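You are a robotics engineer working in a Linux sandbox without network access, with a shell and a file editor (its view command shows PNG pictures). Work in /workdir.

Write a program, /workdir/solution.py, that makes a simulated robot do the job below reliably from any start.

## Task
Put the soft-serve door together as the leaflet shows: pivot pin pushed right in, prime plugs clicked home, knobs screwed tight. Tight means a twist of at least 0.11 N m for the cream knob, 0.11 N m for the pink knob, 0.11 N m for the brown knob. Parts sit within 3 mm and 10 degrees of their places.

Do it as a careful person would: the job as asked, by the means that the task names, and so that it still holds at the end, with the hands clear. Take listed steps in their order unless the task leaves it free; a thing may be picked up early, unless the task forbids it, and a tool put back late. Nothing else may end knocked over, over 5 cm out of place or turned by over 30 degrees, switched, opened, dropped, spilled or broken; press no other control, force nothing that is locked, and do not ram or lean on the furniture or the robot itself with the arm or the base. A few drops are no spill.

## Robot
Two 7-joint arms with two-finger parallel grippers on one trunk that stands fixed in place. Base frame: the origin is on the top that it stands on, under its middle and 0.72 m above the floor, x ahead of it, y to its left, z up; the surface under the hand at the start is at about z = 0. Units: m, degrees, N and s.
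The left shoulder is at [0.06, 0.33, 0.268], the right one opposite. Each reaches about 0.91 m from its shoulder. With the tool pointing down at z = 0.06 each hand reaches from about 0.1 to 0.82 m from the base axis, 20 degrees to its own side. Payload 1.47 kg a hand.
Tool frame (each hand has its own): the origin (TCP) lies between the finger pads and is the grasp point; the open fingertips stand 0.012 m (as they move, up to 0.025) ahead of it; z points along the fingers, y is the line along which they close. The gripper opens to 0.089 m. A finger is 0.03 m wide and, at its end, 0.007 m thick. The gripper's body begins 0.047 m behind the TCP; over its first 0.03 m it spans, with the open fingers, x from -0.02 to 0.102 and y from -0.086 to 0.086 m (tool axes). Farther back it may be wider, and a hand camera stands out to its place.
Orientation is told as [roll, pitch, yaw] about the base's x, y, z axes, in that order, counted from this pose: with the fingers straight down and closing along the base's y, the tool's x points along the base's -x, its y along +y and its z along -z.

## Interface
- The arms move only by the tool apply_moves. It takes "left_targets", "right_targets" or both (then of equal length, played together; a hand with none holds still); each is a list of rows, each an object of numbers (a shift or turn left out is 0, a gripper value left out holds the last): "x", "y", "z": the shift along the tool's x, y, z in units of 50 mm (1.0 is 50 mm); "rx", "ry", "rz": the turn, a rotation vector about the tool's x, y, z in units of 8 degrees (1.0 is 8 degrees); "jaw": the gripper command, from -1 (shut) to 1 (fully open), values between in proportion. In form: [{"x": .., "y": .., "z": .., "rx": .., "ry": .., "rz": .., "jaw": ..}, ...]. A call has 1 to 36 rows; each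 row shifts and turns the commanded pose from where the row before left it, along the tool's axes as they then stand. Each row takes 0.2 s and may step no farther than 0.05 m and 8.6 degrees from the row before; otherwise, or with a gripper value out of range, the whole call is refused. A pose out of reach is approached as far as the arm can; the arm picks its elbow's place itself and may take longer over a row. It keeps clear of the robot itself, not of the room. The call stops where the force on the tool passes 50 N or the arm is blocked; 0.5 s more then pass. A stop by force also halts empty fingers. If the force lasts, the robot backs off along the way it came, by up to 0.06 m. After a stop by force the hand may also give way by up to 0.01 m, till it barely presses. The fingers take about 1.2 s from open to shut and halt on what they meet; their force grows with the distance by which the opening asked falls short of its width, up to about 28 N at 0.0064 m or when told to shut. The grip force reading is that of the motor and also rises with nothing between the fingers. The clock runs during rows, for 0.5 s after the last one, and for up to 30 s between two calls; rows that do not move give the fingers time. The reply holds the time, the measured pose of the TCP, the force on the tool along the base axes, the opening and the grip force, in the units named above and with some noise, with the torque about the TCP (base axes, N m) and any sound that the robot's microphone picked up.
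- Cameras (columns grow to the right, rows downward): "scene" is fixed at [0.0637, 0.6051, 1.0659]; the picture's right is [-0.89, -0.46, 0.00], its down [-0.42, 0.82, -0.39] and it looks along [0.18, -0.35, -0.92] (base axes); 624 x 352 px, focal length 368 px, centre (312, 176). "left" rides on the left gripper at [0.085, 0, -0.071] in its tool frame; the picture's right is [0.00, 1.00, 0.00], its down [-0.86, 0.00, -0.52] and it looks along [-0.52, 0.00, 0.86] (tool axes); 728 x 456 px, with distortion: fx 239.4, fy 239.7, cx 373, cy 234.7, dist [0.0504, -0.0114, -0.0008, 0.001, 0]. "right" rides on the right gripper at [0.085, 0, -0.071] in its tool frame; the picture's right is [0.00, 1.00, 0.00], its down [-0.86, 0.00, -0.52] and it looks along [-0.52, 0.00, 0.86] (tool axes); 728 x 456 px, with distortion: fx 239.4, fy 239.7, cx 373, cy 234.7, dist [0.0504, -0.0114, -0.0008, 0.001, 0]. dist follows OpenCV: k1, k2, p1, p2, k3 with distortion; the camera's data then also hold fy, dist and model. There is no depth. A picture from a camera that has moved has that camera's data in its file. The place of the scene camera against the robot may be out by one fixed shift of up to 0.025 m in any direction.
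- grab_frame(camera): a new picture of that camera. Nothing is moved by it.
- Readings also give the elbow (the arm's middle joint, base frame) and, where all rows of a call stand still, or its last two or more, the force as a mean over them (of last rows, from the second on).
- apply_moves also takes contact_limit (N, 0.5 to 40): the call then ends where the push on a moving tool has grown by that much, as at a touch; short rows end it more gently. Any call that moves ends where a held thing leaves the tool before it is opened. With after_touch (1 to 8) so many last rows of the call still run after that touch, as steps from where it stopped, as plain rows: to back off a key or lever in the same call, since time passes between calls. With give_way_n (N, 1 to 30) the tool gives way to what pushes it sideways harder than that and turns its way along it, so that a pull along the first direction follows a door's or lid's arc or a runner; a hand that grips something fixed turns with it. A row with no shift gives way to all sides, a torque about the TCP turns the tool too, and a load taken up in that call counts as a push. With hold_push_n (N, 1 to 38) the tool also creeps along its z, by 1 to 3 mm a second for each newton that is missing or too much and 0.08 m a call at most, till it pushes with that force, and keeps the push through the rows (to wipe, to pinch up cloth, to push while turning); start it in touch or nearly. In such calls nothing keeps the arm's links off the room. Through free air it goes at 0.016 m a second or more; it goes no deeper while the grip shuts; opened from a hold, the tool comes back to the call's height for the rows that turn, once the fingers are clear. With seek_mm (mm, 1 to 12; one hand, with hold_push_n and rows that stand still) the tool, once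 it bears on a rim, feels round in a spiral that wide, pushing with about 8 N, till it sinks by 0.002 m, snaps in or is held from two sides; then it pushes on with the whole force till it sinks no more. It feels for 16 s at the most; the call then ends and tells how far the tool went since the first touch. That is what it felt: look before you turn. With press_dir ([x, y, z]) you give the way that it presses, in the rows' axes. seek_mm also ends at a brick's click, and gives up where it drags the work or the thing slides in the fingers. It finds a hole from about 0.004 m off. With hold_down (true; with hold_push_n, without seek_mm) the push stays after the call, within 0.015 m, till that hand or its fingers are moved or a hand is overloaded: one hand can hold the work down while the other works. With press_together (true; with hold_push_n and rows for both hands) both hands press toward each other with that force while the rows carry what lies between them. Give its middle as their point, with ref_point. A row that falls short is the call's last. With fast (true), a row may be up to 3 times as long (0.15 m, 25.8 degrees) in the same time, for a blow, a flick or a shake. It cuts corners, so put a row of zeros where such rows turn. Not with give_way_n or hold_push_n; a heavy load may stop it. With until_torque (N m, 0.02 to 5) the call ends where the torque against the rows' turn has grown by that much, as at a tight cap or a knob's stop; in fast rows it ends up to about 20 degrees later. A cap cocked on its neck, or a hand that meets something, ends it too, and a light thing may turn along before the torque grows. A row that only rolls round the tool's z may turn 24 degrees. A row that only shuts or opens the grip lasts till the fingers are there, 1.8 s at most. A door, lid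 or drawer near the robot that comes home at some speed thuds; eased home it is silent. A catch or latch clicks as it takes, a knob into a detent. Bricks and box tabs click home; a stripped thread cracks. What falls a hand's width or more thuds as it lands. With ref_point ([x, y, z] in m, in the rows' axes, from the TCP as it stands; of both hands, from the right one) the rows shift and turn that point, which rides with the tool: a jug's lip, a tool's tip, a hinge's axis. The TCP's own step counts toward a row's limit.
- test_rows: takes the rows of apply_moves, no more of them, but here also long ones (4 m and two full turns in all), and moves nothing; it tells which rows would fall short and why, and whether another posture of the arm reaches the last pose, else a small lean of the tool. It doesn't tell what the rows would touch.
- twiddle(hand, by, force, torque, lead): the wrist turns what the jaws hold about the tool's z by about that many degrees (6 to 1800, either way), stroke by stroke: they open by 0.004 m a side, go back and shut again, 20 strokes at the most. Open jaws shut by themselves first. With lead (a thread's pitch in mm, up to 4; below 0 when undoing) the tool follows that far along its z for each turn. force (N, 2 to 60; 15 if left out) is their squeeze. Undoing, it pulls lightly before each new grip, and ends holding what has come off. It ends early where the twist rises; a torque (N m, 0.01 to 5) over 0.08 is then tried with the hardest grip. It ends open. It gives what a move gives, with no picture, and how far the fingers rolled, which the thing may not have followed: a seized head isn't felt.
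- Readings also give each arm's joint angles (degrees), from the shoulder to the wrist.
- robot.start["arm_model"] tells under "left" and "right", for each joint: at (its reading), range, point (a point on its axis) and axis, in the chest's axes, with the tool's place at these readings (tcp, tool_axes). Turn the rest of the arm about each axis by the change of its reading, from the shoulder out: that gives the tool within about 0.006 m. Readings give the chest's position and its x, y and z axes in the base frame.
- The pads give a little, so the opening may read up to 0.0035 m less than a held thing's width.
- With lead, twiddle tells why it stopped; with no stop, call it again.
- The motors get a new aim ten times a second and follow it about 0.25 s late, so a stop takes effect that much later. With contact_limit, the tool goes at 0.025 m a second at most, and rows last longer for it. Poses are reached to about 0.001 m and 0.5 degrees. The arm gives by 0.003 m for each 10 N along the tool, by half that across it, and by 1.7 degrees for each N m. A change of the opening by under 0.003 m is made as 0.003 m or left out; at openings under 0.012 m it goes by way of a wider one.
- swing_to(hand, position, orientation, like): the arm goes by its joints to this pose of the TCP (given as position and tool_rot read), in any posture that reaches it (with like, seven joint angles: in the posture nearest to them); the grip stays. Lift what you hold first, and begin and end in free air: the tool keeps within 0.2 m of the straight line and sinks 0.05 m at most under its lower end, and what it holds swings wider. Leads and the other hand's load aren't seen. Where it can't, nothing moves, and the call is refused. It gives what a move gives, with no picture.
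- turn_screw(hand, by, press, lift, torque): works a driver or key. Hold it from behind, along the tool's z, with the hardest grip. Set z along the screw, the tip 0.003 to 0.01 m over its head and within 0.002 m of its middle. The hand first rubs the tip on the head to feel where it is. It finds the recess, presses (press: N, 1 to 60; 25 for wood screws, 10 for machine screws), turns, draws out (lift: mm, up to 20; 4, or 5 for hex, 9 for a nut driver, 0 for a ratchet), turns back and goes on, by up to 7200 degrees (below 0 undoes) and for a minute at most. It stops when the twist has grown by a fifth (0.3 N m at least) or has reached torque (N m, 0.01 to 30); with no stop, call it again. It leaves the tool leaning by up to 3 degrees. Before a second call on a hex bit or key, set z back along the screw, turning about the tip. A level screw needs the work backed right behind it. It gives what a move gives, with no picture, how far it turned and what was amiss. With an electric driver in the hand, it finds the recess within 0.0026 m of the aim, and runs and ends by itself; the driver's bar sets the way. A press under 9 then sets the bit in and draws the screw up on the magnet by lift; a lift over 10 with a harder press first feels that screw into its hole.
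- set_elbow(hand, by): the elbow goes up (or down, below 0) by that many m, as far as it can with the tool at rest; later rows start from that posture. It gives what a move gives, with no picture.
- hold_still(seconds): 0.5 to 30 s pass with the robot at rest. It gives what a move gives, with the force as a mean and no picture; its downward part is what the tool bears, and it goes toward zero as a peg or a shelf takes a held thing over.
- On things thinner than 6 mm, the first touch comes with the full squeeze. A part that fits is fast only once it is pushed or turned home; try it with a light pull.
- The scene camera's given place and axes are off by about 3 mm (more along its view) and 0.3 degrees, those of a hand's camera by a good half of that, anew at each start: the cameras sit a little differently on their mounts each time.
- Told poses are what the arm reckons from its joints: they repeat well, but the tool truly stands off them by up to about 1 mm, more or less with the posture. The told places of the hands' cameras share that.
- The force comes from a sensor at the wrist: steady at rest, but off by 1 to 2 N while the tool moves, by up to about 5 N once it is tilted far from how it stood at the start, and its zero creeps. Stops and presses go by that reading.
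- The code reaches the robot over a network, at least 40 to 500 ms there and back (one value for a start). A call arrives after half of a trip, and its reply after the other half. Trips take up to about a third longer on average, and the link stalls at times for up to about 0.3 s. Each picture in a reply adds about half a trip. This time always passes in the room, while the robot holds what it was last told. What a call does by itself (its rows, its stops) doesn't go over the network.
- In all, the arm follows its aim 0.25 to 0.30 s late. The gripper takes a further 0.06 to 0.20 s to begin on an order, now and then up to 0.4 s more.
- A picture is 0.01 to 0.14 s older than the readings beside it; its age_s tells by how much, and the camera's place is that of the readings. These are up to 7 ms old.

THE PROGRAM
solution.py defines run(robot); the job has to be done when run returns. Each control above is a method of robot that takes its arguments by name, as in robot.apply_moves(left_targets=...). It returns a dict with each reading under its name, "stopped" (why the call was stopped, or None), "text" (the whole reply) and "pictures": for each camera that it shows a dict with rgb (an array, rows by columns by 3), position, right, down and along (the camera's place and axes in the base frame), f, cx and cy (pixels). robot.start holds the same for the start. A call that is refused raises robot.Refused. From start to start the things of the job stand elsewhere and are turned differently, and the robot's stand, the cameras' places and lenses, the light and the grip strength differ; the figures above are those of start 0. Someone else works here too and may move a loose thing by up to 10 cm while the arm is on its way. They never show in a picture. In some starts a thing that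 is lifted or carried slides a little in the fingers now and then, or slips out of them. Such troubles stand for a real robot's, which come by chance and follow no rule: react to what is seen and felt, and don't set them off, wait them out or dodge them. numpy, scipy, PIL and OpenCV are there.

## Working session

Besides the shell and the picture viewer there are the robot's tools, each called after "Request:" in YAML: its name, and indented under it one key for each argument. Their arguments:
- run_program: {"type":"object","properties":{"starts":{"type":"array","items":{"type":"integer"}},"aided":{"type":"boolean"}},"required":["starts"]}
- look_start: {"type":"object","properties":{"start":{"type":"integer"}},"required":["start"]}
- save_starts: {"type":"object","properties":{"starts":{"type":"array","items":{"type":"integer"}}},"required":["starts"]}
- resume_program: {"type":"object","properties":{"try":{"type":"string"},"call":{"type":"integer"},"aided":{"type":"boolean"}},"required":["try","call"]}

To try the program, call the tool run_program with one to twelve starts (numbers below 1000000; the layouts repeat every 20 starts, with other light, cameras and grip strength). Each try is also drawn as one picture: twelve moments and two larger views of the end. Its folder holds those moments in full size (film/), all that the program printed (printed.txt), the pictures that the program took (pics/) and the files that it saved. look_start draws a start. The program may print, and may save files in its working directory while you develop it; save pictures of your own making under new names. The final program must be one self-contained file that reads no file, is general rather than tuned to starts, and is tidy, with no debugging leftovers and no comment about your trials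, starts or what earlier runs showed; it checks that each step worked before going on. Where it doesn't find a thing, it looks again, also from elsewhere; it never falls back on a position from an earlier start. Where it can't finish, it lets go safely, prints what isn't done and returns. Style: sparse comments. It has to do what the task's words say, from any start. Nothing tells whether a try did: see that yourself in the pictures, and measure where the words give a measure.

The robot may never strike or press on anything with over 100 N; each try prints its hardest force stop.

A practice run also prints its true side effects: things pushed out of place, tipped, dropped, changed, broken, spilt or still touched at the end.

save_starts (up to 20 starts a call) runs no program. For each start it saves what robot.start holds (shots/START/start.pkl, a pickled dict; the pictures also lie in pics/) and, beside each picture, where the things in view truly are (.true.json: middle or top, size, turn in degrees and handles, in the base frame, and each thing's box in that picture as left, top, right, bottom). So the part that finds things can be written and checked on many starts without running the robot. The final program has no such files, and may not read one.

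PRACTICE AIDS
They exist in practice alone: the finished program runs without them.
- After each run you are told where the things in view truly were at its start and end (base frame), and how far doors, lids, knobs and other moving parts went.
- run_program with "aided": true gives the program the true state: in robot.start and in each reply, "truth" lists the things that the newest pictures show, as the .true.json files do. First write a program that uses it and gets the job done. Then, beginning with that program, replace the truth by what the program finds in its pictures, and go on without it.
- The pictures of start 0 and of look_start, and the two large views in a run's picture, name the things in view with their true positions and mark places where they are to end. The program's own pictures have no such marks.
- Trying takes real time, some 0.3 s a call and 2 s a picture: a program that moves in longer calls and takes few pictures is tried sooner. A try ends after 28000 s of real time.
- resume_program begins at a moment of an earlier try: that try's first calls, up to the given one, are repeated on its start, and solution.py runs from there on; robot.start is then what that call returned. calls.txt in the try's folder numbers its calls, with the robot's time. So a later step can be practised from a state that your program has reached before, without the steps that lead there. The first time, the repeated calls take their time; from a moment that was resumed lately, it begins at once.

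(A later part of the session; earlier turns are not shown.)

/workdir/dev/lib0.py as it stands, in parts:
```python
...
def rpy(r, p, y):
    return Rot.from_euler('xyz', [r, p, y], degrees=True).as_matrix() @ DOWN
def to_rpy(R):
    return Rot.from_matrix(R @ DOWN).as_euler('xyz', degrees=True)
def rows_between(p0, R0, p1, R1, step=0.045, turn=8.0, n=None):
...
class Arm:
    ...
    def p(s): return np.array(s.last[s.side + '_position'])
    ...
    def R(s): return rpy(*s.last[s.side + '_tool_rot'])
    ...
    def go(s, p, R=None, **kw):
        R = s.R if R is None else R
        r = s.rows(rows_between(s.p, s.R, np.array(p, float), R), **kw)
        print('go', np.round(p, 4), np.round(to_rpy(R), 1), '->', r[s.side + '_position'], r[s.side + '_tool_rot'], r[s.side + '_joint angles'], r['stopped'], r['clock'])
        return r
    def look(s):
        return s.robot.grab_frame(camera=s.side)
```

```bash
cd /workdir; ls runs/003_start0 runs/003_start0/*/; cut -c1-400 runs/003_start0/printed.txt; cat runs/003_start0/calls.txt | cut -c1-200
```

```text
runs/003_start0:
calls.txt
film
film.png
pics
printed.txt
solution.py

runs/003_start0/film/:
00_0s.png
01_0s.png
02_8s.png
03_8s.png
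04_8s.png
05_13s.png
06_13s.png
07_19s.png
08_19s.png
09_19s.png
10_20s.png
11_20s.png

runs/003_start0/pics/:
000_left.json
000_left.png
000_right.json
000_right.png
000_scene.json
000_scene.png
003_left.json
003_left.png
006_left.json
006_left.png
008_left.json
008_left.png
010_left.json
010_left.png
013_left.json
013_left.png
015_left.json
015_left.png
017_left.json
017_left.png
020_left.json
020_left.png
[('spout seal', [0.327, 0.568, 0.021]), ('spout liner', [0.169, 0.601, 0.052]), ('draw valve', [0.117, 0.581, 0.048]), ('draw lever', [0.22, 0.016, 0.042]), ('spout seal', [0.326, 0.513, 0.021]), ('spout liner', [0.189, 0.55, 0.052]), ('draw valve', [0.137, 0.53, 0.048]), ('draw lever', [0.2, -0.035, 0.042]), ('spout seal', [0.325, 0.458, 0.021]), ('spout liner', [0.208, 0.499, 0.052]), ('draw val
go [0.0679 0.7303 0.3667] [0.  0.1 0. ] -> [0.0679, 0.7299, 0.366] [0.0, 0.1, 0.0] [-87.5, -14.7, -1.2, 109.6, -0.3, 85.1, 91.5] None 1.0
dict_keys(['stopped', 'text', 'clock', 'left_position', 'left_tool_rot', 'left_force', 'left_moment', 'left_opening', 'left_grip_force', 'left_joint angles', 'left_elbow', 'right_position', 'right_tool_rot', 'right_force', 'right_moment', 'right_opening', 'right_grip_force', 'right_joint angles', 'right_elbow', "left joints allow a turn about the tool's z of", 'chest position', 'chest axes', 'trut
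clock: 1.0
left_position: [0.0679, 0.7299, 0.366]
left_tool_rot: [0.0, 0.1, 0.0]
left_force: [-0.2, -0.2, -0.2]
left_moment: [0.04, -0.03, 0.0]
left_opening: 0.0888
left_grip_force: 0.1
left_joint angles: [-87.5, -14.7, -1.2, 109.6, -0.3, 85.1, 91.5]
left_elbow: [0.0581, 0.3071, 0.5649]
right_position: [0.388, 0.0585, 0.3314]
right_tool_rot: [0.0, 0.0, -0.2]
right_force: [0.0, -0.1, -0.1]
right_moment: [0.01, 0.0, 0.0]
right_opening: 0.0888
right_grip_force: 0.1
right_joint angles: [46.4, 5.9, 3.6, 93.0, -0.4, 81.2, -129.7]
right_elbow: [0.114, -0.2679, 0.554]
left joints allow a turn about the tool's z of: [330.0, -90.0]
chest position: [0.0, -0.0, 0.268]
chest axes: [[1.0, 0.0, 0.0], [0.0, 1.0, 0.0], [0.0, 0.0, 1.0]]
dict_keys([])
go [0.3  0.55 0.36] [0.  0.1 0. ] -> [0.3004, 0.551, 0.3616] [0.0, 0.0, 0.0] [-75.3, -32.4, 23.1, 121.7, 12.1, 88.5, 124.2] None 4.0
dict_keys(['stopped', 'text', 'taken', 'truth', 'pictures'])
taken
go [0.3  0.27 0.4 ] [0. 0. 0.] -> [0.2997, 0.2705, 0.3994] [0.1, 0.0, 0.0] [-62.8, -62.0, 31.6, 120.5, 30.4, 114.1, 146.9] None 7.6
go [0.36 0.27 0.28] [0.1 0.  0. ] -> [0.3599, 0.2694, 0.2798] [0.0, 0.3, 0.1] [-65.4, -64.4, 47.7, 134.8, 42.0, 97.5, 146.6] None 9.6
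go [0.4  0.27 0.26] [0.  0.3 0.1] -> [0.4001, 0.2704, 0.26] [0.1, 0.3, 0.0] [-70.5, -59.8, 55.2, 131.8, 45.0, 92.0, 147.3] None 11.1
go [0.3  0.27 0.25] [0. 0. 0.] -> [0.3003, 0.2695, 0.2496] [0.0, -0.4, 0.0] [-51.2, -71.2, 41.1, 147.9, 38.9, 95.7, 149.4] None 13.3
go [0.3  0.27 0.25] [ 0.  0. 60.] -> [0.3004, 0.2702, 0.2505] [0.1, -0.2, 27.1] [-52.8, -72.1, 41.6, 147.5, 39.4, 96.9, 175.4] None 15.6
go [0.25 0.27 0.25] [  0.   0. 120.] -> [0.3003, 0.2702, 0.2504] [0.1, -0.1, 27.1] [-52.8, -72.0, 41.6, 147.5, 39.4, 96.9, 175.3] None 17.1
go [0.25 0.27 0.25] [  0.   0. 179.] -> [0.3003, 0.2702, 0.2504] [0.1, -0.1, 27.1] [-52.8, -72.0, 41.6, 147.5, 39.4, 96.9, 175.3] None 18.8
{'stopped': None, 'text': "left hand would fall short: row 1 (row 1: the arm would meet the robot's body; short by 0.1 m and 0.0 degrees; another posture of the arm reaches the last pose)", 'left hand would fall short': "row 1 (row 1: the arm would meet the robot's body; short by 0.1 m and 0.0 degrees; another posture of the arm reaches the last pose)", 'truth': [{'name': 'spout seal', 'centre': [
1 1.0 s apply_moves
2 4.0 s apply_moves
3 4.4 s grab_frame
4 7.6 s apply_moves
5 8.0 s grab_frame
6 9.6 s apply_moves
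7 9.9 s grab_frame
8 11.1 s apply_moves
9 11.5 s grab_frame
10 13.3 s apply_moves
11 13.6 s grab_frame
12 15.6 s apply_moves
13 15.9 s grab_frame
14 17.1 s apply_moves
15 17.4 s grab_frame
16 18.8 s apply_moves
17 19.1 s grab_frame
18 19.6 s test_rows
```

```bash
cd /workdir; cat > tmp/v.py <<'E'
import sys,cv2,numpy as np
# usage: v.py out scale [rot] file[:x0,y0,x1,y1] ...   cols via env
import os
out=sys.argv[1]; s=float(sys.argv[2]); cols=int(os.environ.get('C',1)); rot=int(os.environ.get('R',0))
ims=[]
for a in sys.argv[3:]:
    f,_,b=a.partition(':'); im=cv2.imread(f)
    if b: x0,y0,x1,y1=map(int,b.split(',')); im=im[y0:y1,x0:x1]
    if rot: im=im[::-1,::-1]
    im=cv2.resize(im,None,fx=s,fy=s,interpolation=cv2.INTER_CUBIC if s>1 else cv2.INTER_AREA)
    if len(sys.argv)>4: cv2.putText(im,os.path.basename(f)[:-4],(3,14),0,0.45,(0,255,255),1)
    ims.append(im)
h=max(i.shape[0] for i in ims); w=max(i.shape[1] for i in ims)
ims=[cv2.copyMakeBorder(i,0,h-i.shape[0],0,w-i.shape[1],0) for i in ims]
while len(ims)%cols: ims.append(ims[0]*0)
cv2.imwrite(out,np.vstack([np.hstack(ims[i:i+cols]) for i in range(0,len(ims),cols)]))
E
P=runs/003_start0/pics; C=2 R=1 python3 tmp/v.py tmp/a.png 1 $P/003_left.png $P/006_left.png $P/008_left.png $P/010_left.png $P/013_left.png $P/015_left.png
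```

```text
(no output)
```

View /workdir/tmp/a.png

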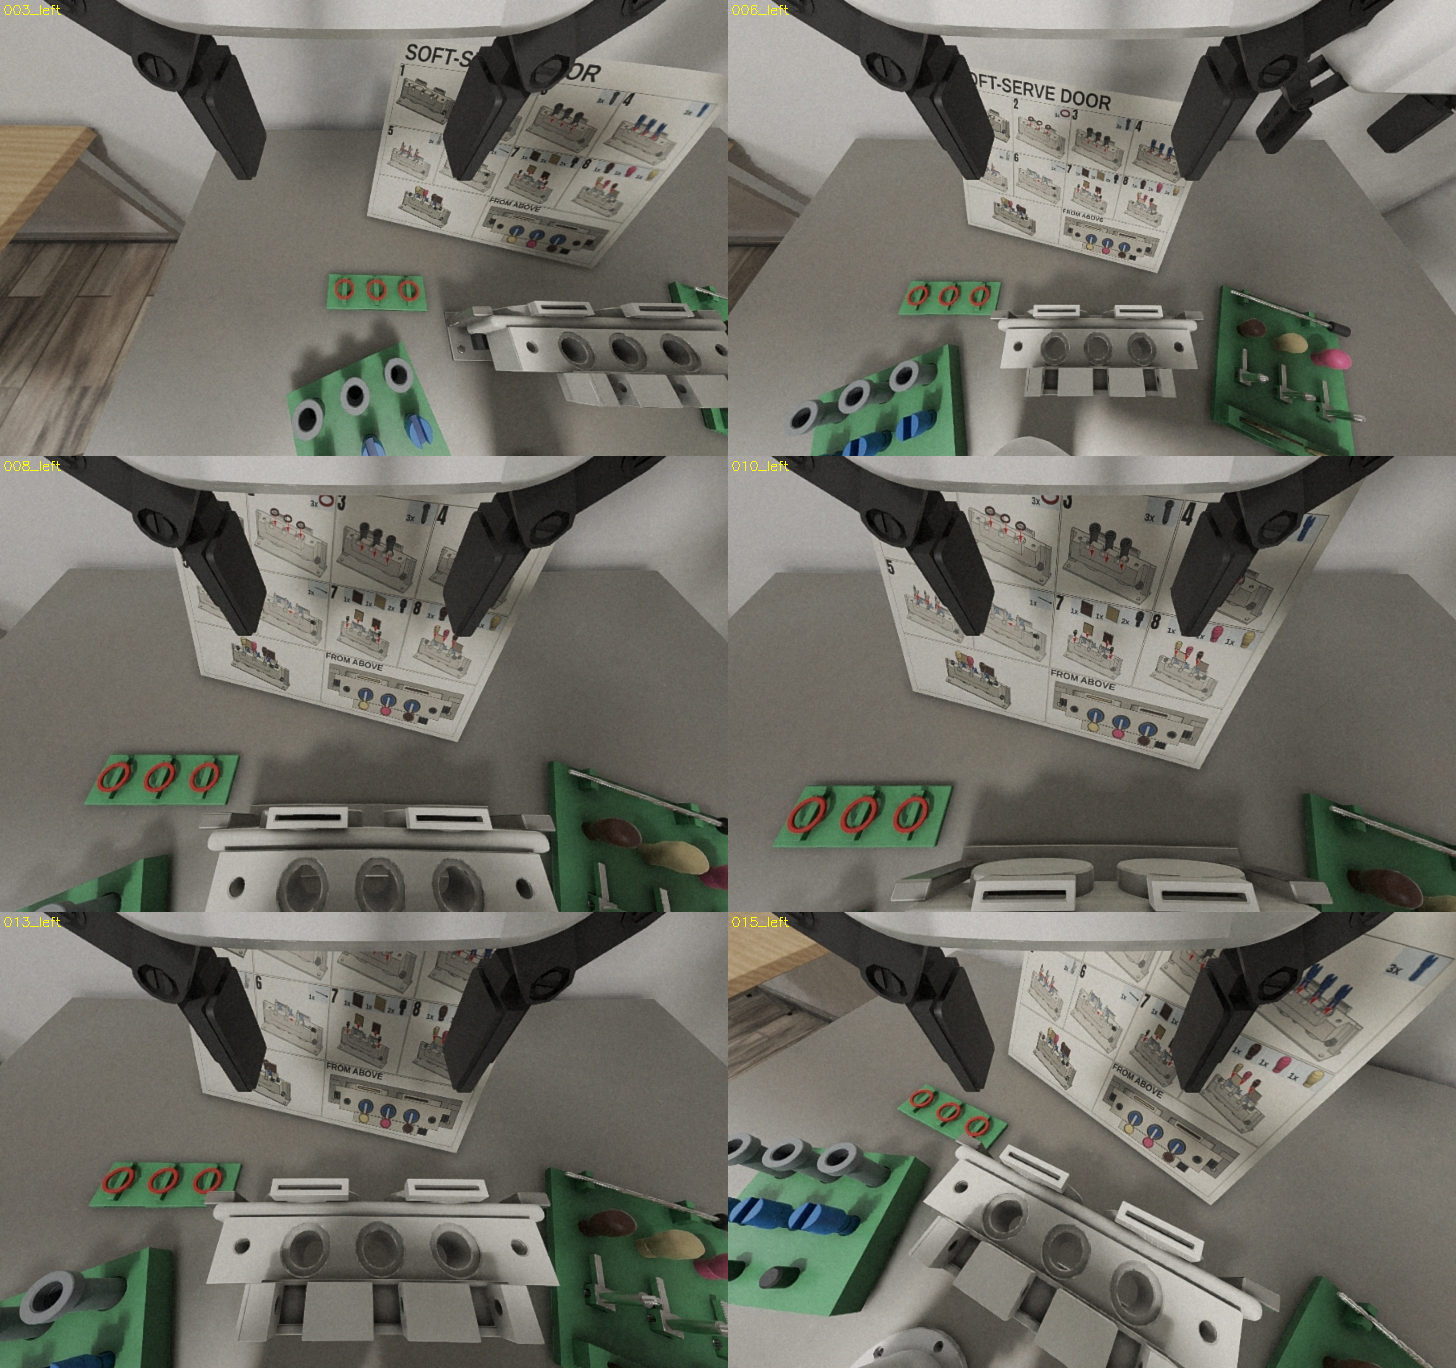

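```bash
cd /workdir; cat > tmp/cam.py <<'E'
import json,cv2,numpy as np
class Cam:
    def __init__(s,path):
        path=path.replace('.png','').replace('.json','')
        d=json.load(open(path+'.json')); s.d=d
        s.im=cv2.imread(path+'.png')
        s.p=np.array(d['position']); R=np.array([d['right'],d['down'],d['along']]).T
        u,_,vt=np.linalg.svd(R); s.R=u@vt
        s.K=np.array([[d['f'],0,d['cx']],[0,d.get('fy',d['f']),d['cy']],[0,0,1]]); s.D=np.array(d.get('dist',[0]*5),float)
    def proj(s,P):
        P=np.atleast_2d(np.array(P,float)); Q=(P-s.p)@s.R
        return cv2.projectPoints(Q,np.zeros(3),np.zeros(3),s.K,s.D)[0][:,0]
    def ray(s,uv):
        n=cv2.undistortPointsIter(np.array(uv,float).reshape(-1,1,2),s.K,s.D,None,None,(3,50,1e-9))[:,0]
        r=np.c_[n,np.ones(len(n))]@s.R.T
        return r/np.linalg.norm(r,axis=1)[:,None]
    def onz(s,uv,z):
        r=s.ray(uv); return s.p+r*((z-s.p[2])/r[:,2])[:,None]
    def plane(s,o,ex,ey,w,h,res):
        u,v=np.meshgrid(np.arange(w)-w/2,np.arange(h)-h/2)
        P=np.array(o)+u[...,None]*res*np.array(ex)+v[...,None]*res*np.array(ey)
        m=s.proj(P.reshape(-1,3)).reshape(h,w,2).astype(np.float32)
        return cv2.remap(s.im,m[...,0],m[...,1],cv2.INTER_CUBIC)
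def tri(obs):
    A=np.zeros((3,3));b=np.zeros(3)
    for c,uv in obs:
        r=c.ray(uv)[0]; M=np.eye(3)-np.outer(r,r); A+=M; b+=M@c.p
    X=np.linalg.solve(A,b)
    return X,[np.round(c.proj(X)[0]-uv,1) for c,uv in obs]
E
cat > tmp/t.py <<'E'
import sys; sys.path.insert(0,'tmp')
from cam import *
P='runs/003_start0/pics/'
c={k:Cam(P+f'{k:03d}_left') for k in (3,6,8,10,13,15)}
off={3:(0,0),6:(728,0),8:(0,456),10:(728,456),13:(0,912),15:(728,912)}
def T(*o): 
    print(tri([(c[k],np.array([727-(x-off[k][0]),455-(y-off[k][1])],float)) for k,x,y in o]))
T((3,367,215),(8,202,674),(10,913,690),(13,203,1092))
T((3,592,268),(6,1158,272),(8,458,741),(10,1200,768),(15,1213,1203))
T((3,532,347),(6,1018,346),(8,237,887),(13,242,1246),(15,960,1187))
T((6,1180,346),(8,524,888),(13,520,1248),(15,1207,1329))
T((6,1098,349),(8,380,885),(13,380,1250),(15,1066,1250))
T((6,1058,396),(13,302,1340),(15,956,1290))
T((6,1057,311),(8,308,818),(13,310,1189),(15,1035,1168))
E
python3 tmp/t.py
```

```text
(array([0.48765311, 0.52396745, 0.00475725]), [array([-0. ,  0.4]), array([ 0.9, -0.3]), array([-0.7, -0.3]), array([-0.3, -0. ])])
(array([0.37607484, 0.11929331, 0.00294586]), [array([-0.2,  1. ]), array([0.4, 0.1]), array([0., 0.]), array([-0.1,  0.1]), array([ 0.4, -1.6])])
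(array([0.23778509, 0.35232643, 0.12242694]), [array([0.1, 0.5]), array([ 0.3, -0.2]), array([ 0.6, -1.2]), array([ 0., -0.]), array([-1.,  0.])])
(array([0.23830271, 0.14667713, 0.11872369]), [array([ 1.3, -0.4]), array([-0.5,  0.6]), array([1. , 1.1]), array([-2.7, -2.8])])
(array([0.23599758, 0.25013186, 0.11198275]), [array([0.3, 1. ]), array([ 0.5, -2. ]), array([0.8, 0.7]), array([-1.3, -1.6])])
(array([0.18887431, 0.29645357, 0.14842344]), [array([ 0.3, -0.9]), array([-1.9, -1.5]), array([-0.7,  3.4])])
(array([0.27876588, 0.30535226, 0.12642732]), [array([0.6, 0.1]), array([-0.5, -0. ]), array([-0.8, -0. ]), array([0.3, 0.1])])
```

```bash
cd /workdir; cat >> tmp/t.py <<'E'
print()
T((3,513,155),(6,1071,166),(8,331,599),(10,1059,603),(13,328,1004))
T((3,639,99),(6,1139,128),(8,444,516),(10,1188,512))
E
python3 tmp/t.py | tail -2
```

```text
(array([0.51218318, 0.29594457, 0.14916632]), [array([1.2, 1.4]), array([ 3.1, -4.5]), array([-1.4,  3.5]), array([ 0.8, -3.2]), array([-4.9,  4.4])])
(array([0.51241292, 0.18901757, 0.2376405 ]), [array([ 1.1, -0.6]), array([1.1, 0.1]), array([0.4, 1.6]), array([-3.8, -0.6])])
```

```bash
cd /workdir; cat > dev/e2.py <<'E'
def run(robot):
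    a = Arm(robot, 'left')
    a.go([0.30, 0.55, 0.38])
    R = rpy(0, -15, -15)
    n = np.array([-0.873, 0.241, 0.423])
    first = True
    for v, us in ((0.27, (-0.14, -0.04, 0.05, 0.14)), (0.185, (0.14, 0.05, -0.04, -0.14)), (0.11, (-0.1, 0.1))):
        for u in us:
            P = np.array([0.432, 0.322, 0]) + u * np.array([-0.266, -0.964, 0]) + v * np.array([0.407, -0.112, 0.906])
            cam = P + 0.135 * n
            tcp = cam - R @ np.array([0.085, 0, -0.071])
            if first:
                a.go(tcp + [-0.03, 0, 0.03], R); first = False
            a.go(tcp, R); a.look()
E
cat dev/lib0.py dev/e2.py > solution.py; python3 -c "
exec(open('dev/lib0.py').read())
R=rpy(0,-15,-15);n=np.array([-0.873,0.241,0.423])
for y in (-.045,0,.045): print((R@np.array([-0.085-.015,y,0.071+.012]))@n+0.135)"
```

```text
0.0047958905741606606
0.00510364997341306
0.005411409372665488
```

Request:
run_program:
  starts: [0]

```text
start 0: the program ran to its end; ended at 25 s after 22 calls; force stops 0; side effects: none; picture: runs/004_start0/film.png
truly, at the start (base frame, m): spout seal middle [0.327, 0.568, 0.021], turned -91.0 degrees; spout liner middle [0.169, 0.601, 0.052], turned -69.0 degrees; draw valve middle [0.117, 0.581, 0.048], turned -69.0 degrees; draw lever middle [0.22, 0.016, 0.042], turned -111.0 degrees; spout seal middle [0.326, 0.513, 0.021], turned -91.0 degrees; spout liner middle [0.189, 0.55, 0.052], turned -69.0 degrees; draw valve middle [0.137, 0.53, 0.048], turned -69.0 degrees; draw lever middle [0.2, -0.035, 0.042], turned -111.0 degrees; spout seal middle [0.325, 0.458, 0.021], turned -91.0 degrees; spout liner middle [0.208, 0.499, 0.052], turned -69.0 degrees; draw valve middle [0.157, 0.479, 0.048], turned -69.0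 degrees; pivot pin middle [0.302, -0.077, 0.032], turned -7.0 degrees; cream knob middle [0.251, -0.055, 0.039], turned -111.0 degrees; pink knob middle [0.232, -0.106, 0.039], turned -111.0 degrees; brown knob middle [0.271, -0.003, 0.039], turned -111.0 degrees; prime plug middle [0.081, 0.538, 0.039], turned -69.0 degrees
truly, at the end (base frame, m): spout seal middle [0.327, 0.568, 0.021], turned -91.0 degrees; spout liner middle [0.169, 0.601, 0.052], turned -69.0 degrees; draw valve middle [0.117, 0.581, 0.048], turned -69.0 degrees; draw lever middle [0.22, 0.016, 0.042], turned -111.0 degrees; spout seal middle [0.326, 0.513, 0.021], turned -91.0 degrees; spout liner middle [0.189, 0.55, 0.052], turned -69.0 degrees; draw valve middle [0.137, 0.53, 0.048], turned -69.0 degrees; draw lever middle [0.2, -0.035, 0.042], turned -111.0 degrees; spout seal middle [0.325, 0.458, 0.021], turned -91.0 degrees; spout liner middle [0.208, 0.499, 0.052], turned -69.0 degrees; draw valve middle [0.157, 0.479, 0.048], turned -69.0 degrees; pivot pin middle [0.302, -0.077, 0.032], turned -7.0 degrees; cream knob middle [0.251, -0.055, 0.039], turned -111.0 degrees; pink knob middle [0.232, -0.106, 0.039], turned -111.0 degrees; brown knob middle [0.271, -0.003, 0.039], turned -111.0 degrees; prime plug middle [0.081, 0.538, 0.039], turned -69.0 degrees
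go [0.3  0.55 0.38] [0.  0.1 0. ] -> [0.2994, 0.5502, 0.3801] [0.0, 0.0, 0.0] [-75.9, -31.9, 23.0, 118.3, 11.9, 91.4, 124.2] None 2.9
go [0.5283 0.4332 0.2851] [  0. -15. -15.] -> [0.5287, 0.4327, 0.285] [0.0, -14.7, -15.0] [-67.8, -14.2, 48.1, 120.8, 22.2, 58.3, 135.5] None 5.2
go [0.5583 0.4332 0.2551] [  0. -15. -15.] -> [0.5584, 0.4338, 0.2553] [-0.1, -15.2, -15.1] [-69.1, -4.6, 53.3, 119.4, 14.8, 51.1, 141.4] None 6.2
go [0.5317 0.3368 0.2551] [  0. -15. -15.] -> [0.5321, 0.3371, 0.2549] [0.0, -15.3, -15.0] [-62.4, -19.2, 54.9, 127.3, 27.3, 52.3, 143.1] None 9.1
go [0.5078 0.2501 0.2551] [  0. -15. -15.] -> [0.5072, 0.2499, 0.2546] [0.2, -14.7, -14.8] [-54.5, -27.7, 57.0, 130.2, 32.4, 54.7, 150.8] None 11.0
go [0.4839 0.1633 0.2551] [  0. -15. -15.] -> [0.4842, 0.1629, 0.2558] [-0.1, -15.1, -15.2] [-48.3, -33.0, 61.2, 129.8, 36.1, 56.1, 159.6] None 12.8
go [0.4493 0.1728 0.1781] [  0. -15. -15.] -> [0.4744, 0.1666, 0.2339] [0.0, -15.1, -15.1] [-47.2, -34.4, 61.8, 134.0, 38.7, 53.4, 157.9] None 14.3
go [0.4732 0.2596 0.1781] [  0. -15. -15.] -> [0.473, 0.2594, 0.1779] [-0.2, -15.1, -15.2] [-50.1, -28.0, 57.9, 144.2, 39.7, 42.4, 144.7] None 16.2
go [0.4971 0.3464 0.1781] [  0. -15. -15.] -> [0.4963, 0.3469, 0.1781] [0.0, -15.1, -14.9] [-59.1, -19.0, 54.3, 141.0, 32.5, 40.2, 137.4] None 18.1
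go [0.5237 0.4428 0.1781] [  0. -15. -15.] -> [0.5236, 0.4432, 0.1779] [0.1, -14.7, -14.9] [-68.9, -4.7, 52.4, 132.8, 17.9, 38.7, 136.1] None 20.1
go [0.4826 0.4126 0.1102] [  0. -15. -15.] -> [0.4831, 0.4111, 0.1111] [-0.1, -15.1, -14.8] [-64.3, -5.2, 52.9, 146.2, 25.7, 25.6, 132.0] None 21.9
go [0.4294 0.2198 0.1102] [  0. -15. -15.] -> [0.4287, 0.2206, 0.1094] [0.1, -15.1, -15.1] [-43.6, -25.7, 66.3, 154.4, 47.9, 29.0, 147.4] None 24.2
```

```bash
cd /workdir; ls runs/004_start0/pics/*left.png; cat > tmp/t2.py <<'E'
import sys,glob; sys.path.insert(0,'tmp')
from cam import *
fs=sorted(glob.glob('runs/004_start0/pics/*left.png'))[1:]
ex=np.array([-0.266,-0.964,0]); ev=np.array([0.407,-0.112,0.906]); o=np.array([0.432,0.322,0])
cs=[Cam(f) for f in fs]
def v(i,u,vv,w=800,h=560,res=0.00025): return cs[i].plane(o+u*ex+vv*ev,ex,-ev,w,h,res)
cv2.imwrite('tmp/a.png',np.vstack([np.hstack([v(0,-.11,.215),v(1,-.04,.215)]),np.hstack([v(2,.05,.215),v(3,.13,.215)])]))
cv2.imwrite('tmp/b.png',np.vstack([np.hstack([v(7,-.13,.135),v(6,-.04,.135)]),np.hstack([v(5,.06,.135),v(4,.13,.135)]),np.hstack([v(8,-.1,.06),v(9,.1,.06)])]))
E
python3 tmp/t2.py
```

```text
runs/004_start0/pics/000_left.png
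runs/004_start0/pics/005_left.png
runs/004_start0/pics/007_left.png
runs/004_start0/pics/010_left.png
runs/004_start0/pics/012_left.png
runs/004_start0/pics/014_left.png
runs/004_start0/pics/017_left.png
runs/004_start0/pics/019_left.png
runs/004_start0/pics/021_left.png
runs/004_start0/pics/024_left.png
runs/004_start0/pics/026_left.png
```

View /workdir/tmp/a.png

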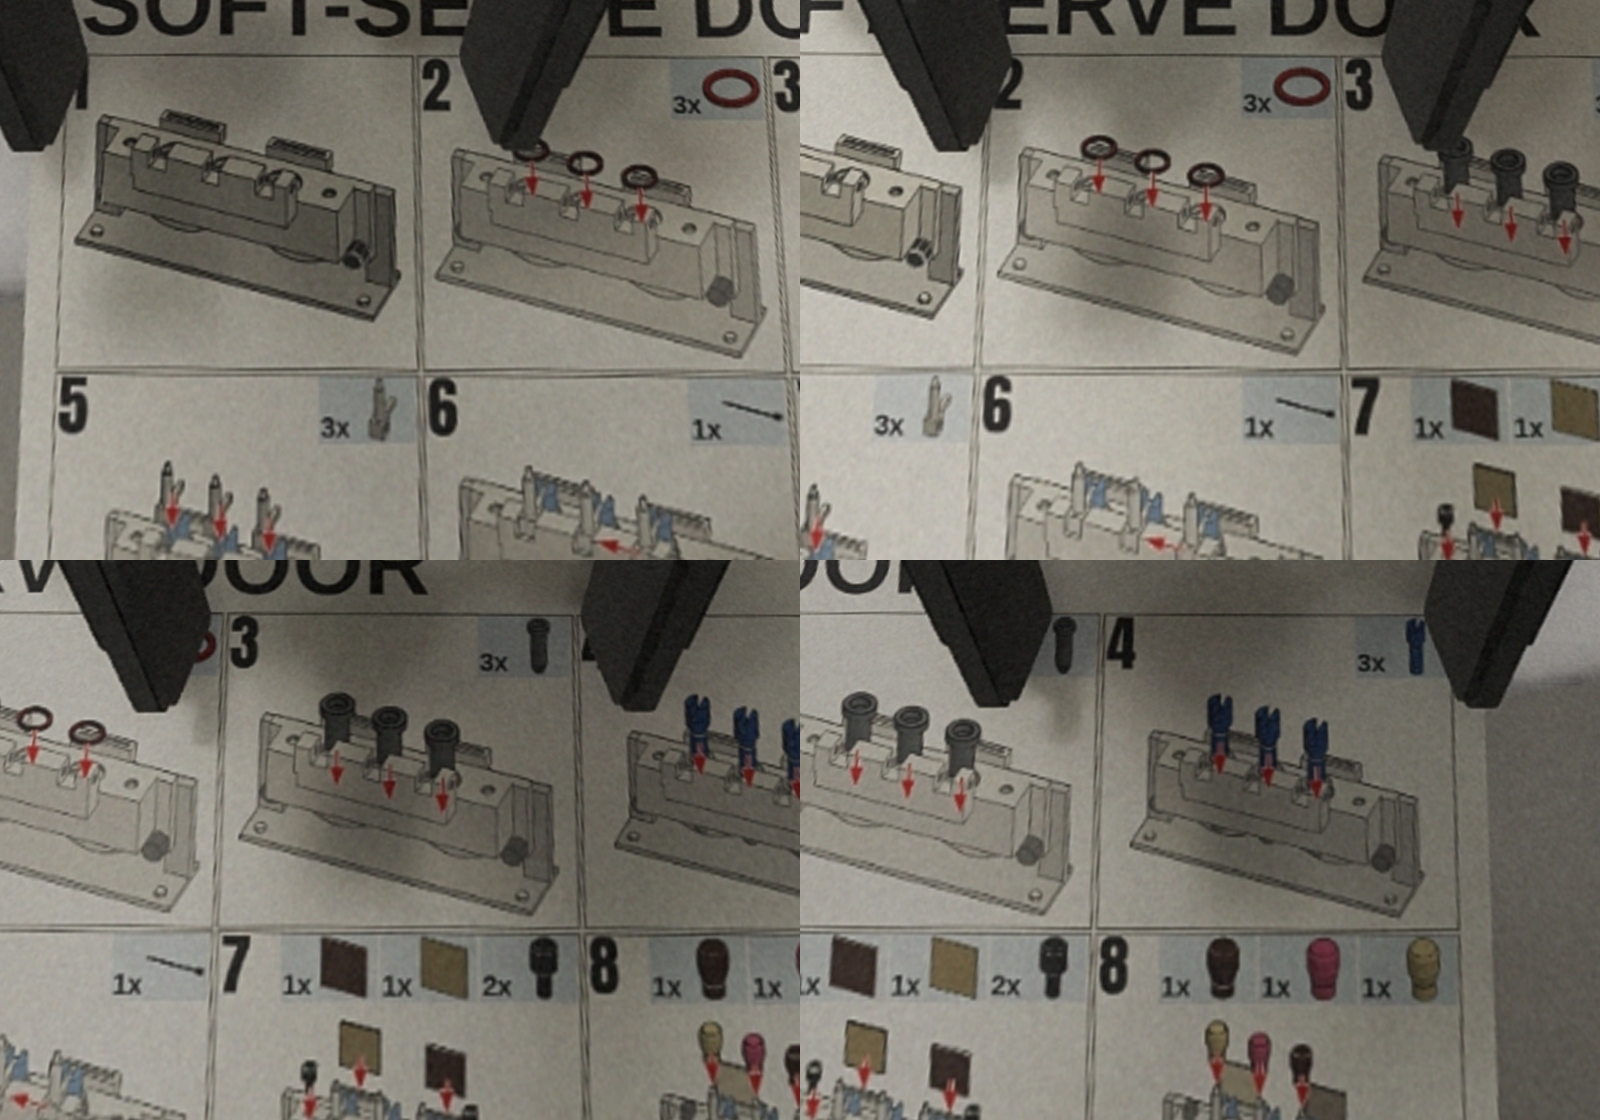

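View /workdir/tmp/b.png

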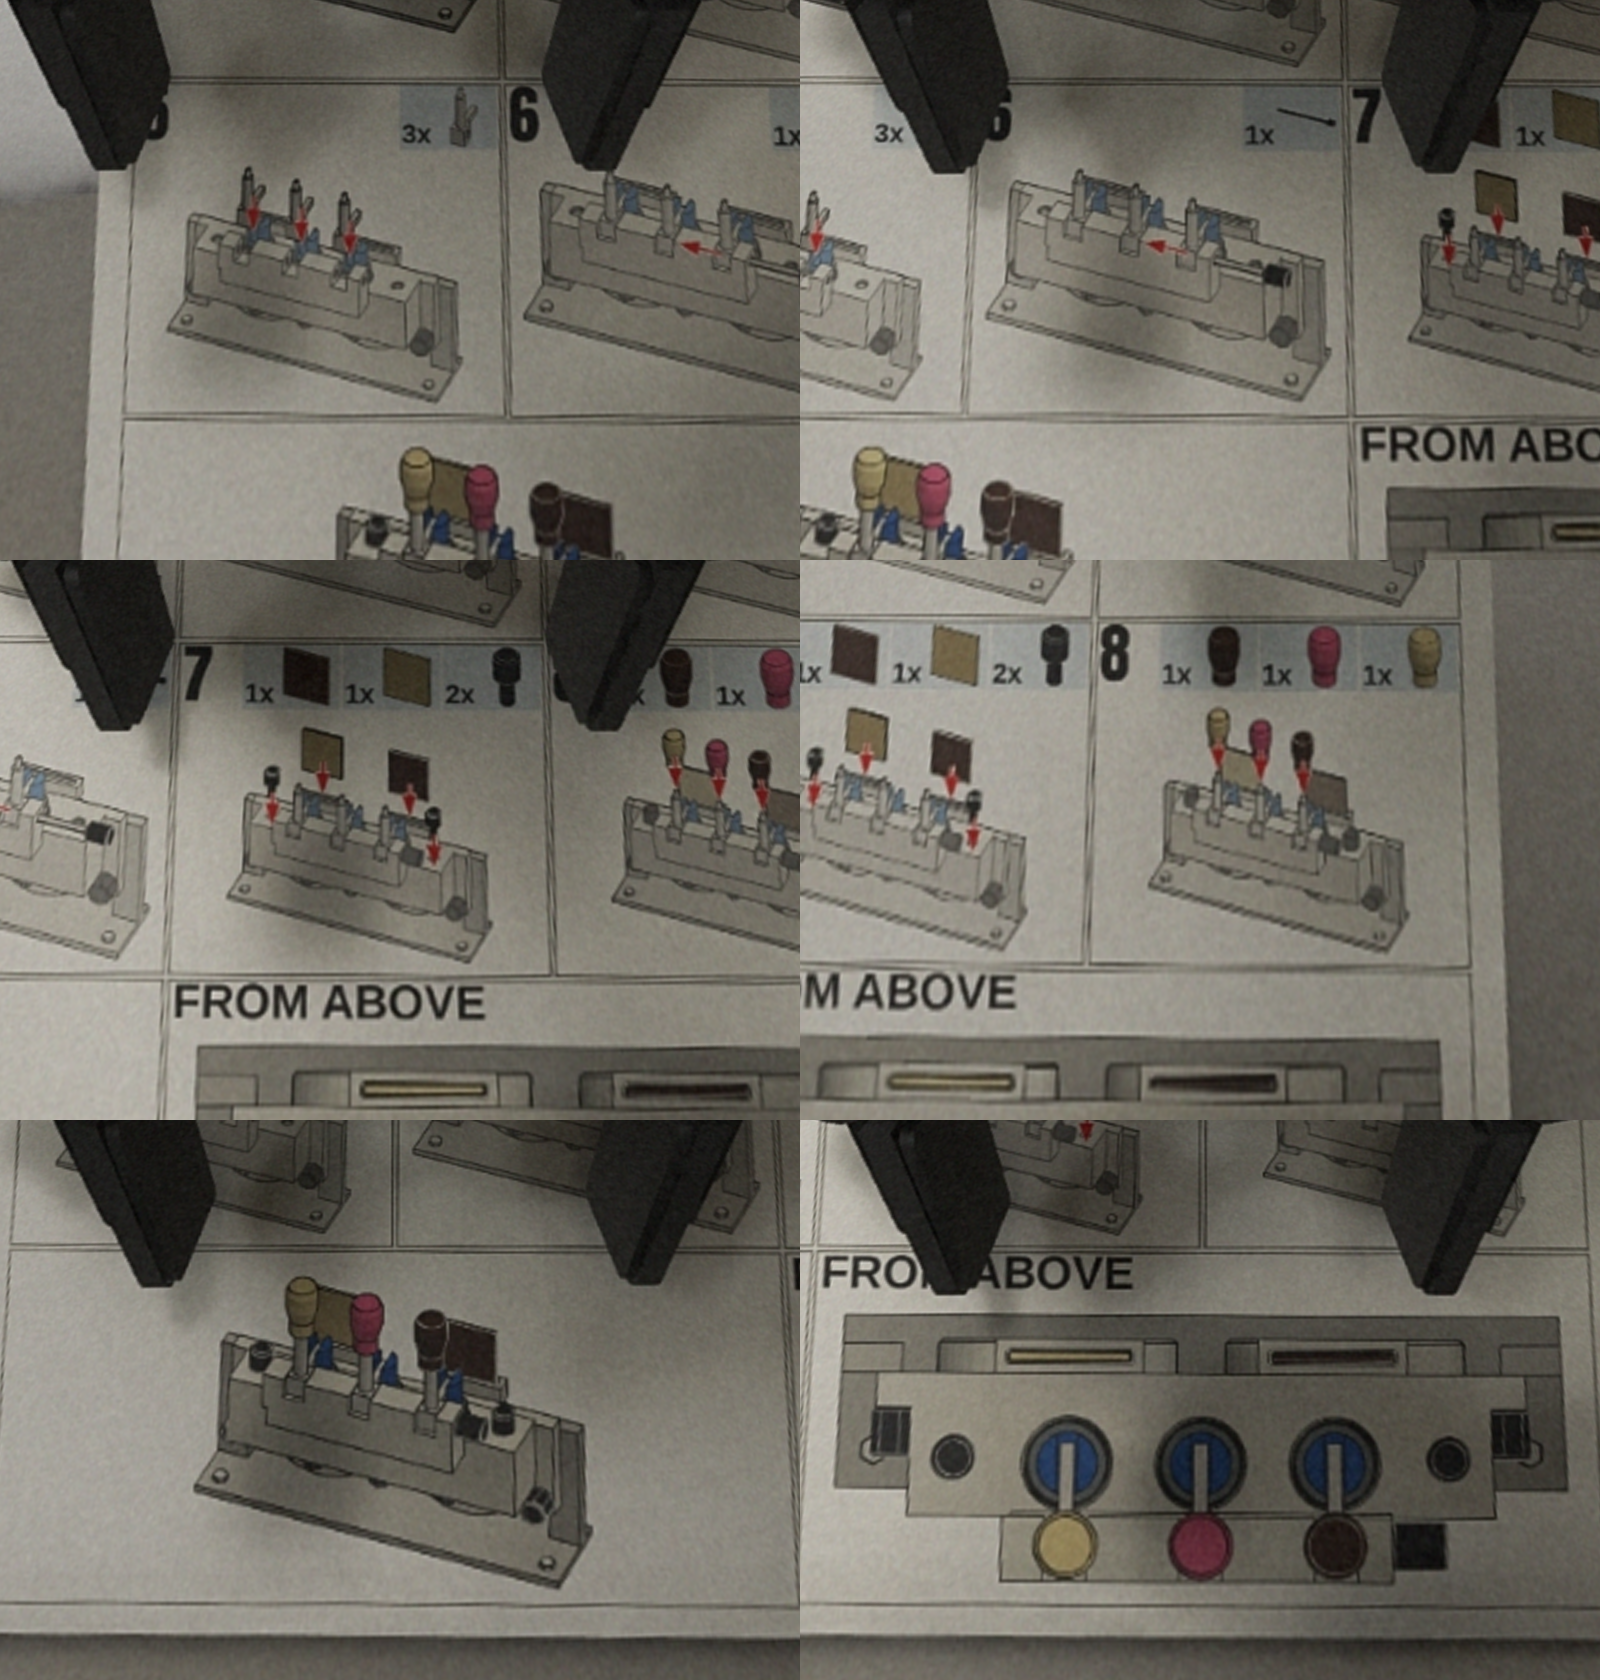

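```bash
cd /workdir
cat > dev/kin.py <<'E'
class Kin:
    def __init__(s, robot, side):
        m = robot.start['arm_model'][side]
        s.q0 = np.array(m['at']); s.lim = np.array(m['range'])
        c = np.array(robot.start['chest position'])
        s.pt = np.array(m['point']) + c; s.ax = np.array(m['axis'])
        s.ax /= np.linalg.norm(s.ax, axis=1)[:, None]
        s.tcp = np.array(m['tcp']) + c; s.R0 = np.array(m['tool_axes']).T
        s.base = s.pt[0, :2]
    def fk(s, q):
        R = np.eye(3); t = np.zeros(3); P = []; A = []
        for p, a, d in zip(s.pt, s.ax, np.radians(np.array(q) - s.q0)):
            P.append(R @ p + t); A.append(R @ a)
            r = Rot.from_rotvec(a * d).as_matrix()
            t = t + R @ (p - r @ p); R = R @ r
        return R @ s.tcp + t, R @ s.R0, np.array(P), np.array(A)
    def ik(s, p, R, q):
        q = np.array(q, float); free = [0, 1, 3, 4, 5, 6]
        for _ in range(80):
            p1, R1, P, A = s.fk(q)
            e = np.r_[p - p1, 0.3 * Rot.from_matrix(R @ R1.T).as_rotvec()]
            if np.linalg.norm(e) < 1e-4: break
            J = np.vstack([np.cross(A, p1 - P).T, 0.3 * A.T])[:, free]
            d = np.degrees(np.linalg.solve(J.T @ J + 1e-4 * np.eye(6), J.T @ e))
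            q[free] += d * min(1, 15 / np.abs(d).max())
        q[6] = (q[6] + 180) % 360 - 180
        return q, np.linalg.norm(e)
    def plan(s, p, R, j3=0):
        az = np.degrees(np.arctan2(p[1] - s.base[1], p[0] - s.base[0]))
        q = np.array([az * s.ax[0, 2], -10, j3, 110, 0, 80, 0.0])
        R1 = s.fk(q)[1]
        q[6] = np.degrees(Rot.from_matrix(R @ R1.T).as_rotvec() @ s.fk(q)[3][6])
        return s.ik(np.array(p, float), R, q)
E
cat > tmp/t.py <<'E'
exec(open('dev/lib0.py').read()); exec(open('dev/kin.py').read())
class R_: start=pickle.load(open('shots/0/start.pkl','rb'))
np.set_printoptions(precision=3,suppress=True,linewidth=150)
for side in ('left','right'):
    k=Kin(R_,side)
    print(k.fk([0,0,0,90,0,90,0])[2], k.fk([0,0,0,90,0,90,0])[:2])
    for p in ([0.237,0.295,0.13],[0.2,0.295,0.17],[0.2,0.295,0.25],[0.2,0.295,0.35],[0.237,0.205,0.13],[0.237,0.25,0.3],[0.08,0.53,0.05],[0.2,-0.05,0.05]):
        for yaw in (0,180):
            print(side,p,yaw,*k.plan(p,rpy(0,0,yaw)))
E
python3 tmp/t.py
```

```text
[[0.06  0.33  0.268]
 [0.06  0.33  0.268]
 [0.06  0.33  0.561]
 [0.113 0.33  0.561]
 [0.455 0.33  0.639]
 [0.455 0.33  0.639]
 [0.531 0.33  0.542]] (array([0.531, 0.33 , 0.392]), array([[ 1.,  0., -0.],
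       [ 0., -1.,  0.],
       [-0., -0., -1.]]))
left [0.237, 0.295, 0.13] 0 [  11.155  -63.955    0.     177.721    0.005   66.236 -168.844] 7.898023804166616e-05
left [0.237, 0.295, 0.13] 180 [ 11.191 -64.004   0.    177.735   0.005  66.27   11.192] 7.966615531920469e-05
left [0.2, 0.295, 0.17] 0 [  13.998  -80.119    0.     175.212    0.004   84.905 -166.001] 1.2404797488588163e-06
left [0.2, 0.295, 0.17] 180 [ 14.045 -80.162   0.    175.22    0.004  84.94   14.046] 1.266470575878233e-06
left [0.2, 0.295, 0.25] 0 [  14.     -74.489    0.     160.722    0.004   93.765 -165.999] 6.735781221447187e-06
left [0.2, 0.295, 0.25] 180 [ 14.047 -74.518   0.    160.727   0.004  93.788  14.048] 6.8116337827955326e-06
left [0.2, 0.295, 0.35] 0 [  14.003  -65.428    0.     141.226    0.003  104.198 -165.997] 2.9970012389605004e-05
left [0.2, 0.295, 0.35] 180 [ 14.05  -65.449   0.    141.231   0.003 104.214  14.05 ] 3.012359830499647e-05
left [0.237, 0.205, 0.13] 0 [  35.2    -49.525    0.     172.49     0.005   57.033 -144.799] 3.249827176632602e-06
left [0.237, 0.205, 0.13] 180 [ 35.24  -49.545   0.    172.499   0.005  57.044  35.241] 3.2708125018285914e-06
left [0.237, 0.25, 0.3] 0 [  24.293  -58.734    0.     148.009    0.004   90.722 -155.707] 3.337512577628763e-06
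left [0.237, 0.25, 0.3] 180 [ 24.333 -58.753   0.    148.015   0.004  90.735  24.333] 3.3603492295912794e-06
left [0.08, 0.53, 0.05] 0 [-84.284 -36.94    0.    182.125   0.006  34.814  95.717] 5.003169462291433e-07
left [0.08, 0.53, 0.05] 180 [-84.318 -36.981   0.    182.144   0.006  34.835 -84.318] 4.982584309847633e-07
left [0.2, -0.05, 0.05] 0 [  69.76     7.049    0.     142.398    0.009   30.549 -110.244] 9.766819012833523e-06
left [0.2, -0.05, 0.05] 180 [ 69.781   7.055   0.    142.39    0.009  30.552  69.778] 9.761431152787384e-06
[[ 0.06  -0.33   0.268]
 [ 0.06  -0.33   0.268]
 [ 0.06  -0.33   0.561]
 [ 0.112 -0.33   0.561]
 [ 0.455 -0.33   0.639]
 [ 0.455 -0.33   0.639]
 [ 0.531 -0.33   0.542]] (array([ 0.531, -0.33 ,  0.392]), array([[ 1.,  0., -0.],
       [ 0., -1.,  0.],
       [-0., -0., -1.]]))
right [0.237, 0.295, 0.13] 0 [  74.183   40.83     0.      74.859   -0.004   64.305 -105.815] 2.7611850254438877e-05
right [0.237, 0.295, 0.13] 180 [74.181 40.816  0.    74.882 -0.004 64.296 74.183] 2.7457631127820593e-05
right [0.2, 0.295, 0.17] 0 [  77.369   36.801    0.      74.864   -0.003   68.332 -102.629] 7.846613002181324e-06
right [0.2, 0.295, 0.17] 180 [77.367 36.787  0.    74.887 -0.003 68.323 77.37 ] 7.786016576139485e-06
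right [0.2, 0.295, 0.25] 0 [  77.369   35.801    0.      63.389   -0.002   80.804 -102.629] 2.8929696680737016e-05
right [0.2, 0.295, 0.25] 180 [77.368 35.784  0.    63.417 -0.002 80.793 77.37 ] 2.868699369094715e-05
right [0.2, 0.295, 0.35] 0 [  77.369   47.348    0.      27.073   -0.     105.278 -102.627] 0.0038596135562125864
right [0.2, 0.295, 0.35] 180 [ 77.368  47.392   0.     26.987  -0.    105.32   77.371] 0.0037984287374604286
right [0.237, 0.205, 0.13] 0 [  71.687   23.504    0.     102.561   -0.004   53.93  -108.31 ] 1.7611401867744934e-05
right [0.237, 0.205, 0.13] 180 [ 71.686  23.494   0.    102.577  -0.005  53.925  71.688] 1.757161955620337e-05
right [0.237, 0.25, 0.3] 0 [  73.024   27.513    0.      68.181   -0.002   84.302 -106.973] 1.957585361734698e-06
right [0.237, 0.25, 0.3] 180 [73.022 27.498  0.    68.205 -0.002 84.294 73.025] 1.9464864998187215e-06
right [0.08, 0.53, 0.05] 0 [ 88.664  72.896   0.     32.81   -0.003  69.341 -91.336] 0.11856630675617613
right [0.08, 0.53, 0.05] 180 [88.663 72.894  0.    32.813 -0.003 69.34  88.664] 0.1185111959657266
right [0.2, -0.05, 0.05] 0 [  63.425   -8.064    0.     160.725   -0.007   27.335 -116.571] 9.459842428139515e-07
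right [0.2, -0.05, 0.05] 180 [ 63.42   -8.073   0.    160.735  -0.007  27.335  63.424] 9.472331174743074e-07
```

```bash
cd /workdir; cat >> dev/kin.py <<'E'
def swing(a, k, p, R, j3=0):
    q, e = k.plan(p, R, j3)
    try:
        r = a.robot.swing_to(hand=a.side, position=[float(v) for v in p], orientation=[float(v) for v in to_rpy(R)], like=[float(v) for v in q])
    except a.robot.Refused as ex:
        print('REFUSED', np.round(p, 3), np.round(to_rpy(R)), np.round(q), ex); return None
    a.last = r
    print('swing', np.round(p, 4), np.round(to_rpy(R), 1), np.round(q), '->', r[a.side + '_position'], r[a.side + '_tool_rot'], r[a.side + '_joint angles'], r['stopped'], r['clock'])
    return r
def test(a, pts):
    rows = []; p0, R0 = a.p, a.R
    for p, R in pts:
        rows += rows_between(p0, R0, np.array(p, float), R, n=1); p0, R0 = np.array(p, float), R
    t = a.robot.test_rows(**{a.side + '_targets': rows})
    print('test', np.round(pts[-1][0], 3), np.round(to_rpy(pts[-1][1])), t['text'])
def cam_pose(target, yaw, tilt, dist):
    # tool pose such that the camera's axis, leaning `tilt` from straight down, meets target at dist
    R = Rot.from_euler('z', yaw, degrees=True).as_matrix() @ rpy(0, 31.2 - tilt, 0)
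    along = R @ np.array([-0.518, 0, 0.855])
    cam = np.array(target) - dist * along
    return cam - R @ np.array([0.085, 0, -0.071]), R
E
cat > dev/e3.py <<'E'
def run(robot):
    a = Arm(robot, 'left'); k = Kin(robot, 'left')
    b = Arm(robot, 'right'); kb = Kin(robot, 'right')
    swing(b, kb, [0.35, -0.2, 0.33], rpy(0, 0, 0))
    for yaw in (180, 135, 90, -90, -135, 30, -45):
        if swing(a, k, [0.237, 0.25, 0.30], rpy(0, 0, yaw)) is None: continue
        a.look()
        for p in ([0.237, 0.295, 0.125], [0.2, 0.295, 0.16], [0.237, 0.352, 0.13], [0.2, 0.295, 0.22]):
            test(a, [([p[0], p[1], 0.28], a.R), (p, a.R)])
    swing(a, k, [0.25, 0.55, 0.30], rpy(0, 0, 0))
    for yaw in (0, -90, 180, -135):
        if swing(a, k, [0.13, 0.55, 0.25], rpy(0, 0, yaw)) is None: continue
        a.look()
        for p in ([0.081, 0.538, 0.05], [0.1, 0.487, 0.05], [0.157, 0.479, 0.08], [0.02, 0.495, 0.05]):
            test(a, [([p[0], p[1], 0.2], a.R), (p, a.R)])
E
cat dev/lib0.py dev/kin.py dev/e3.py > solution.py
```

```text
(no output)
```

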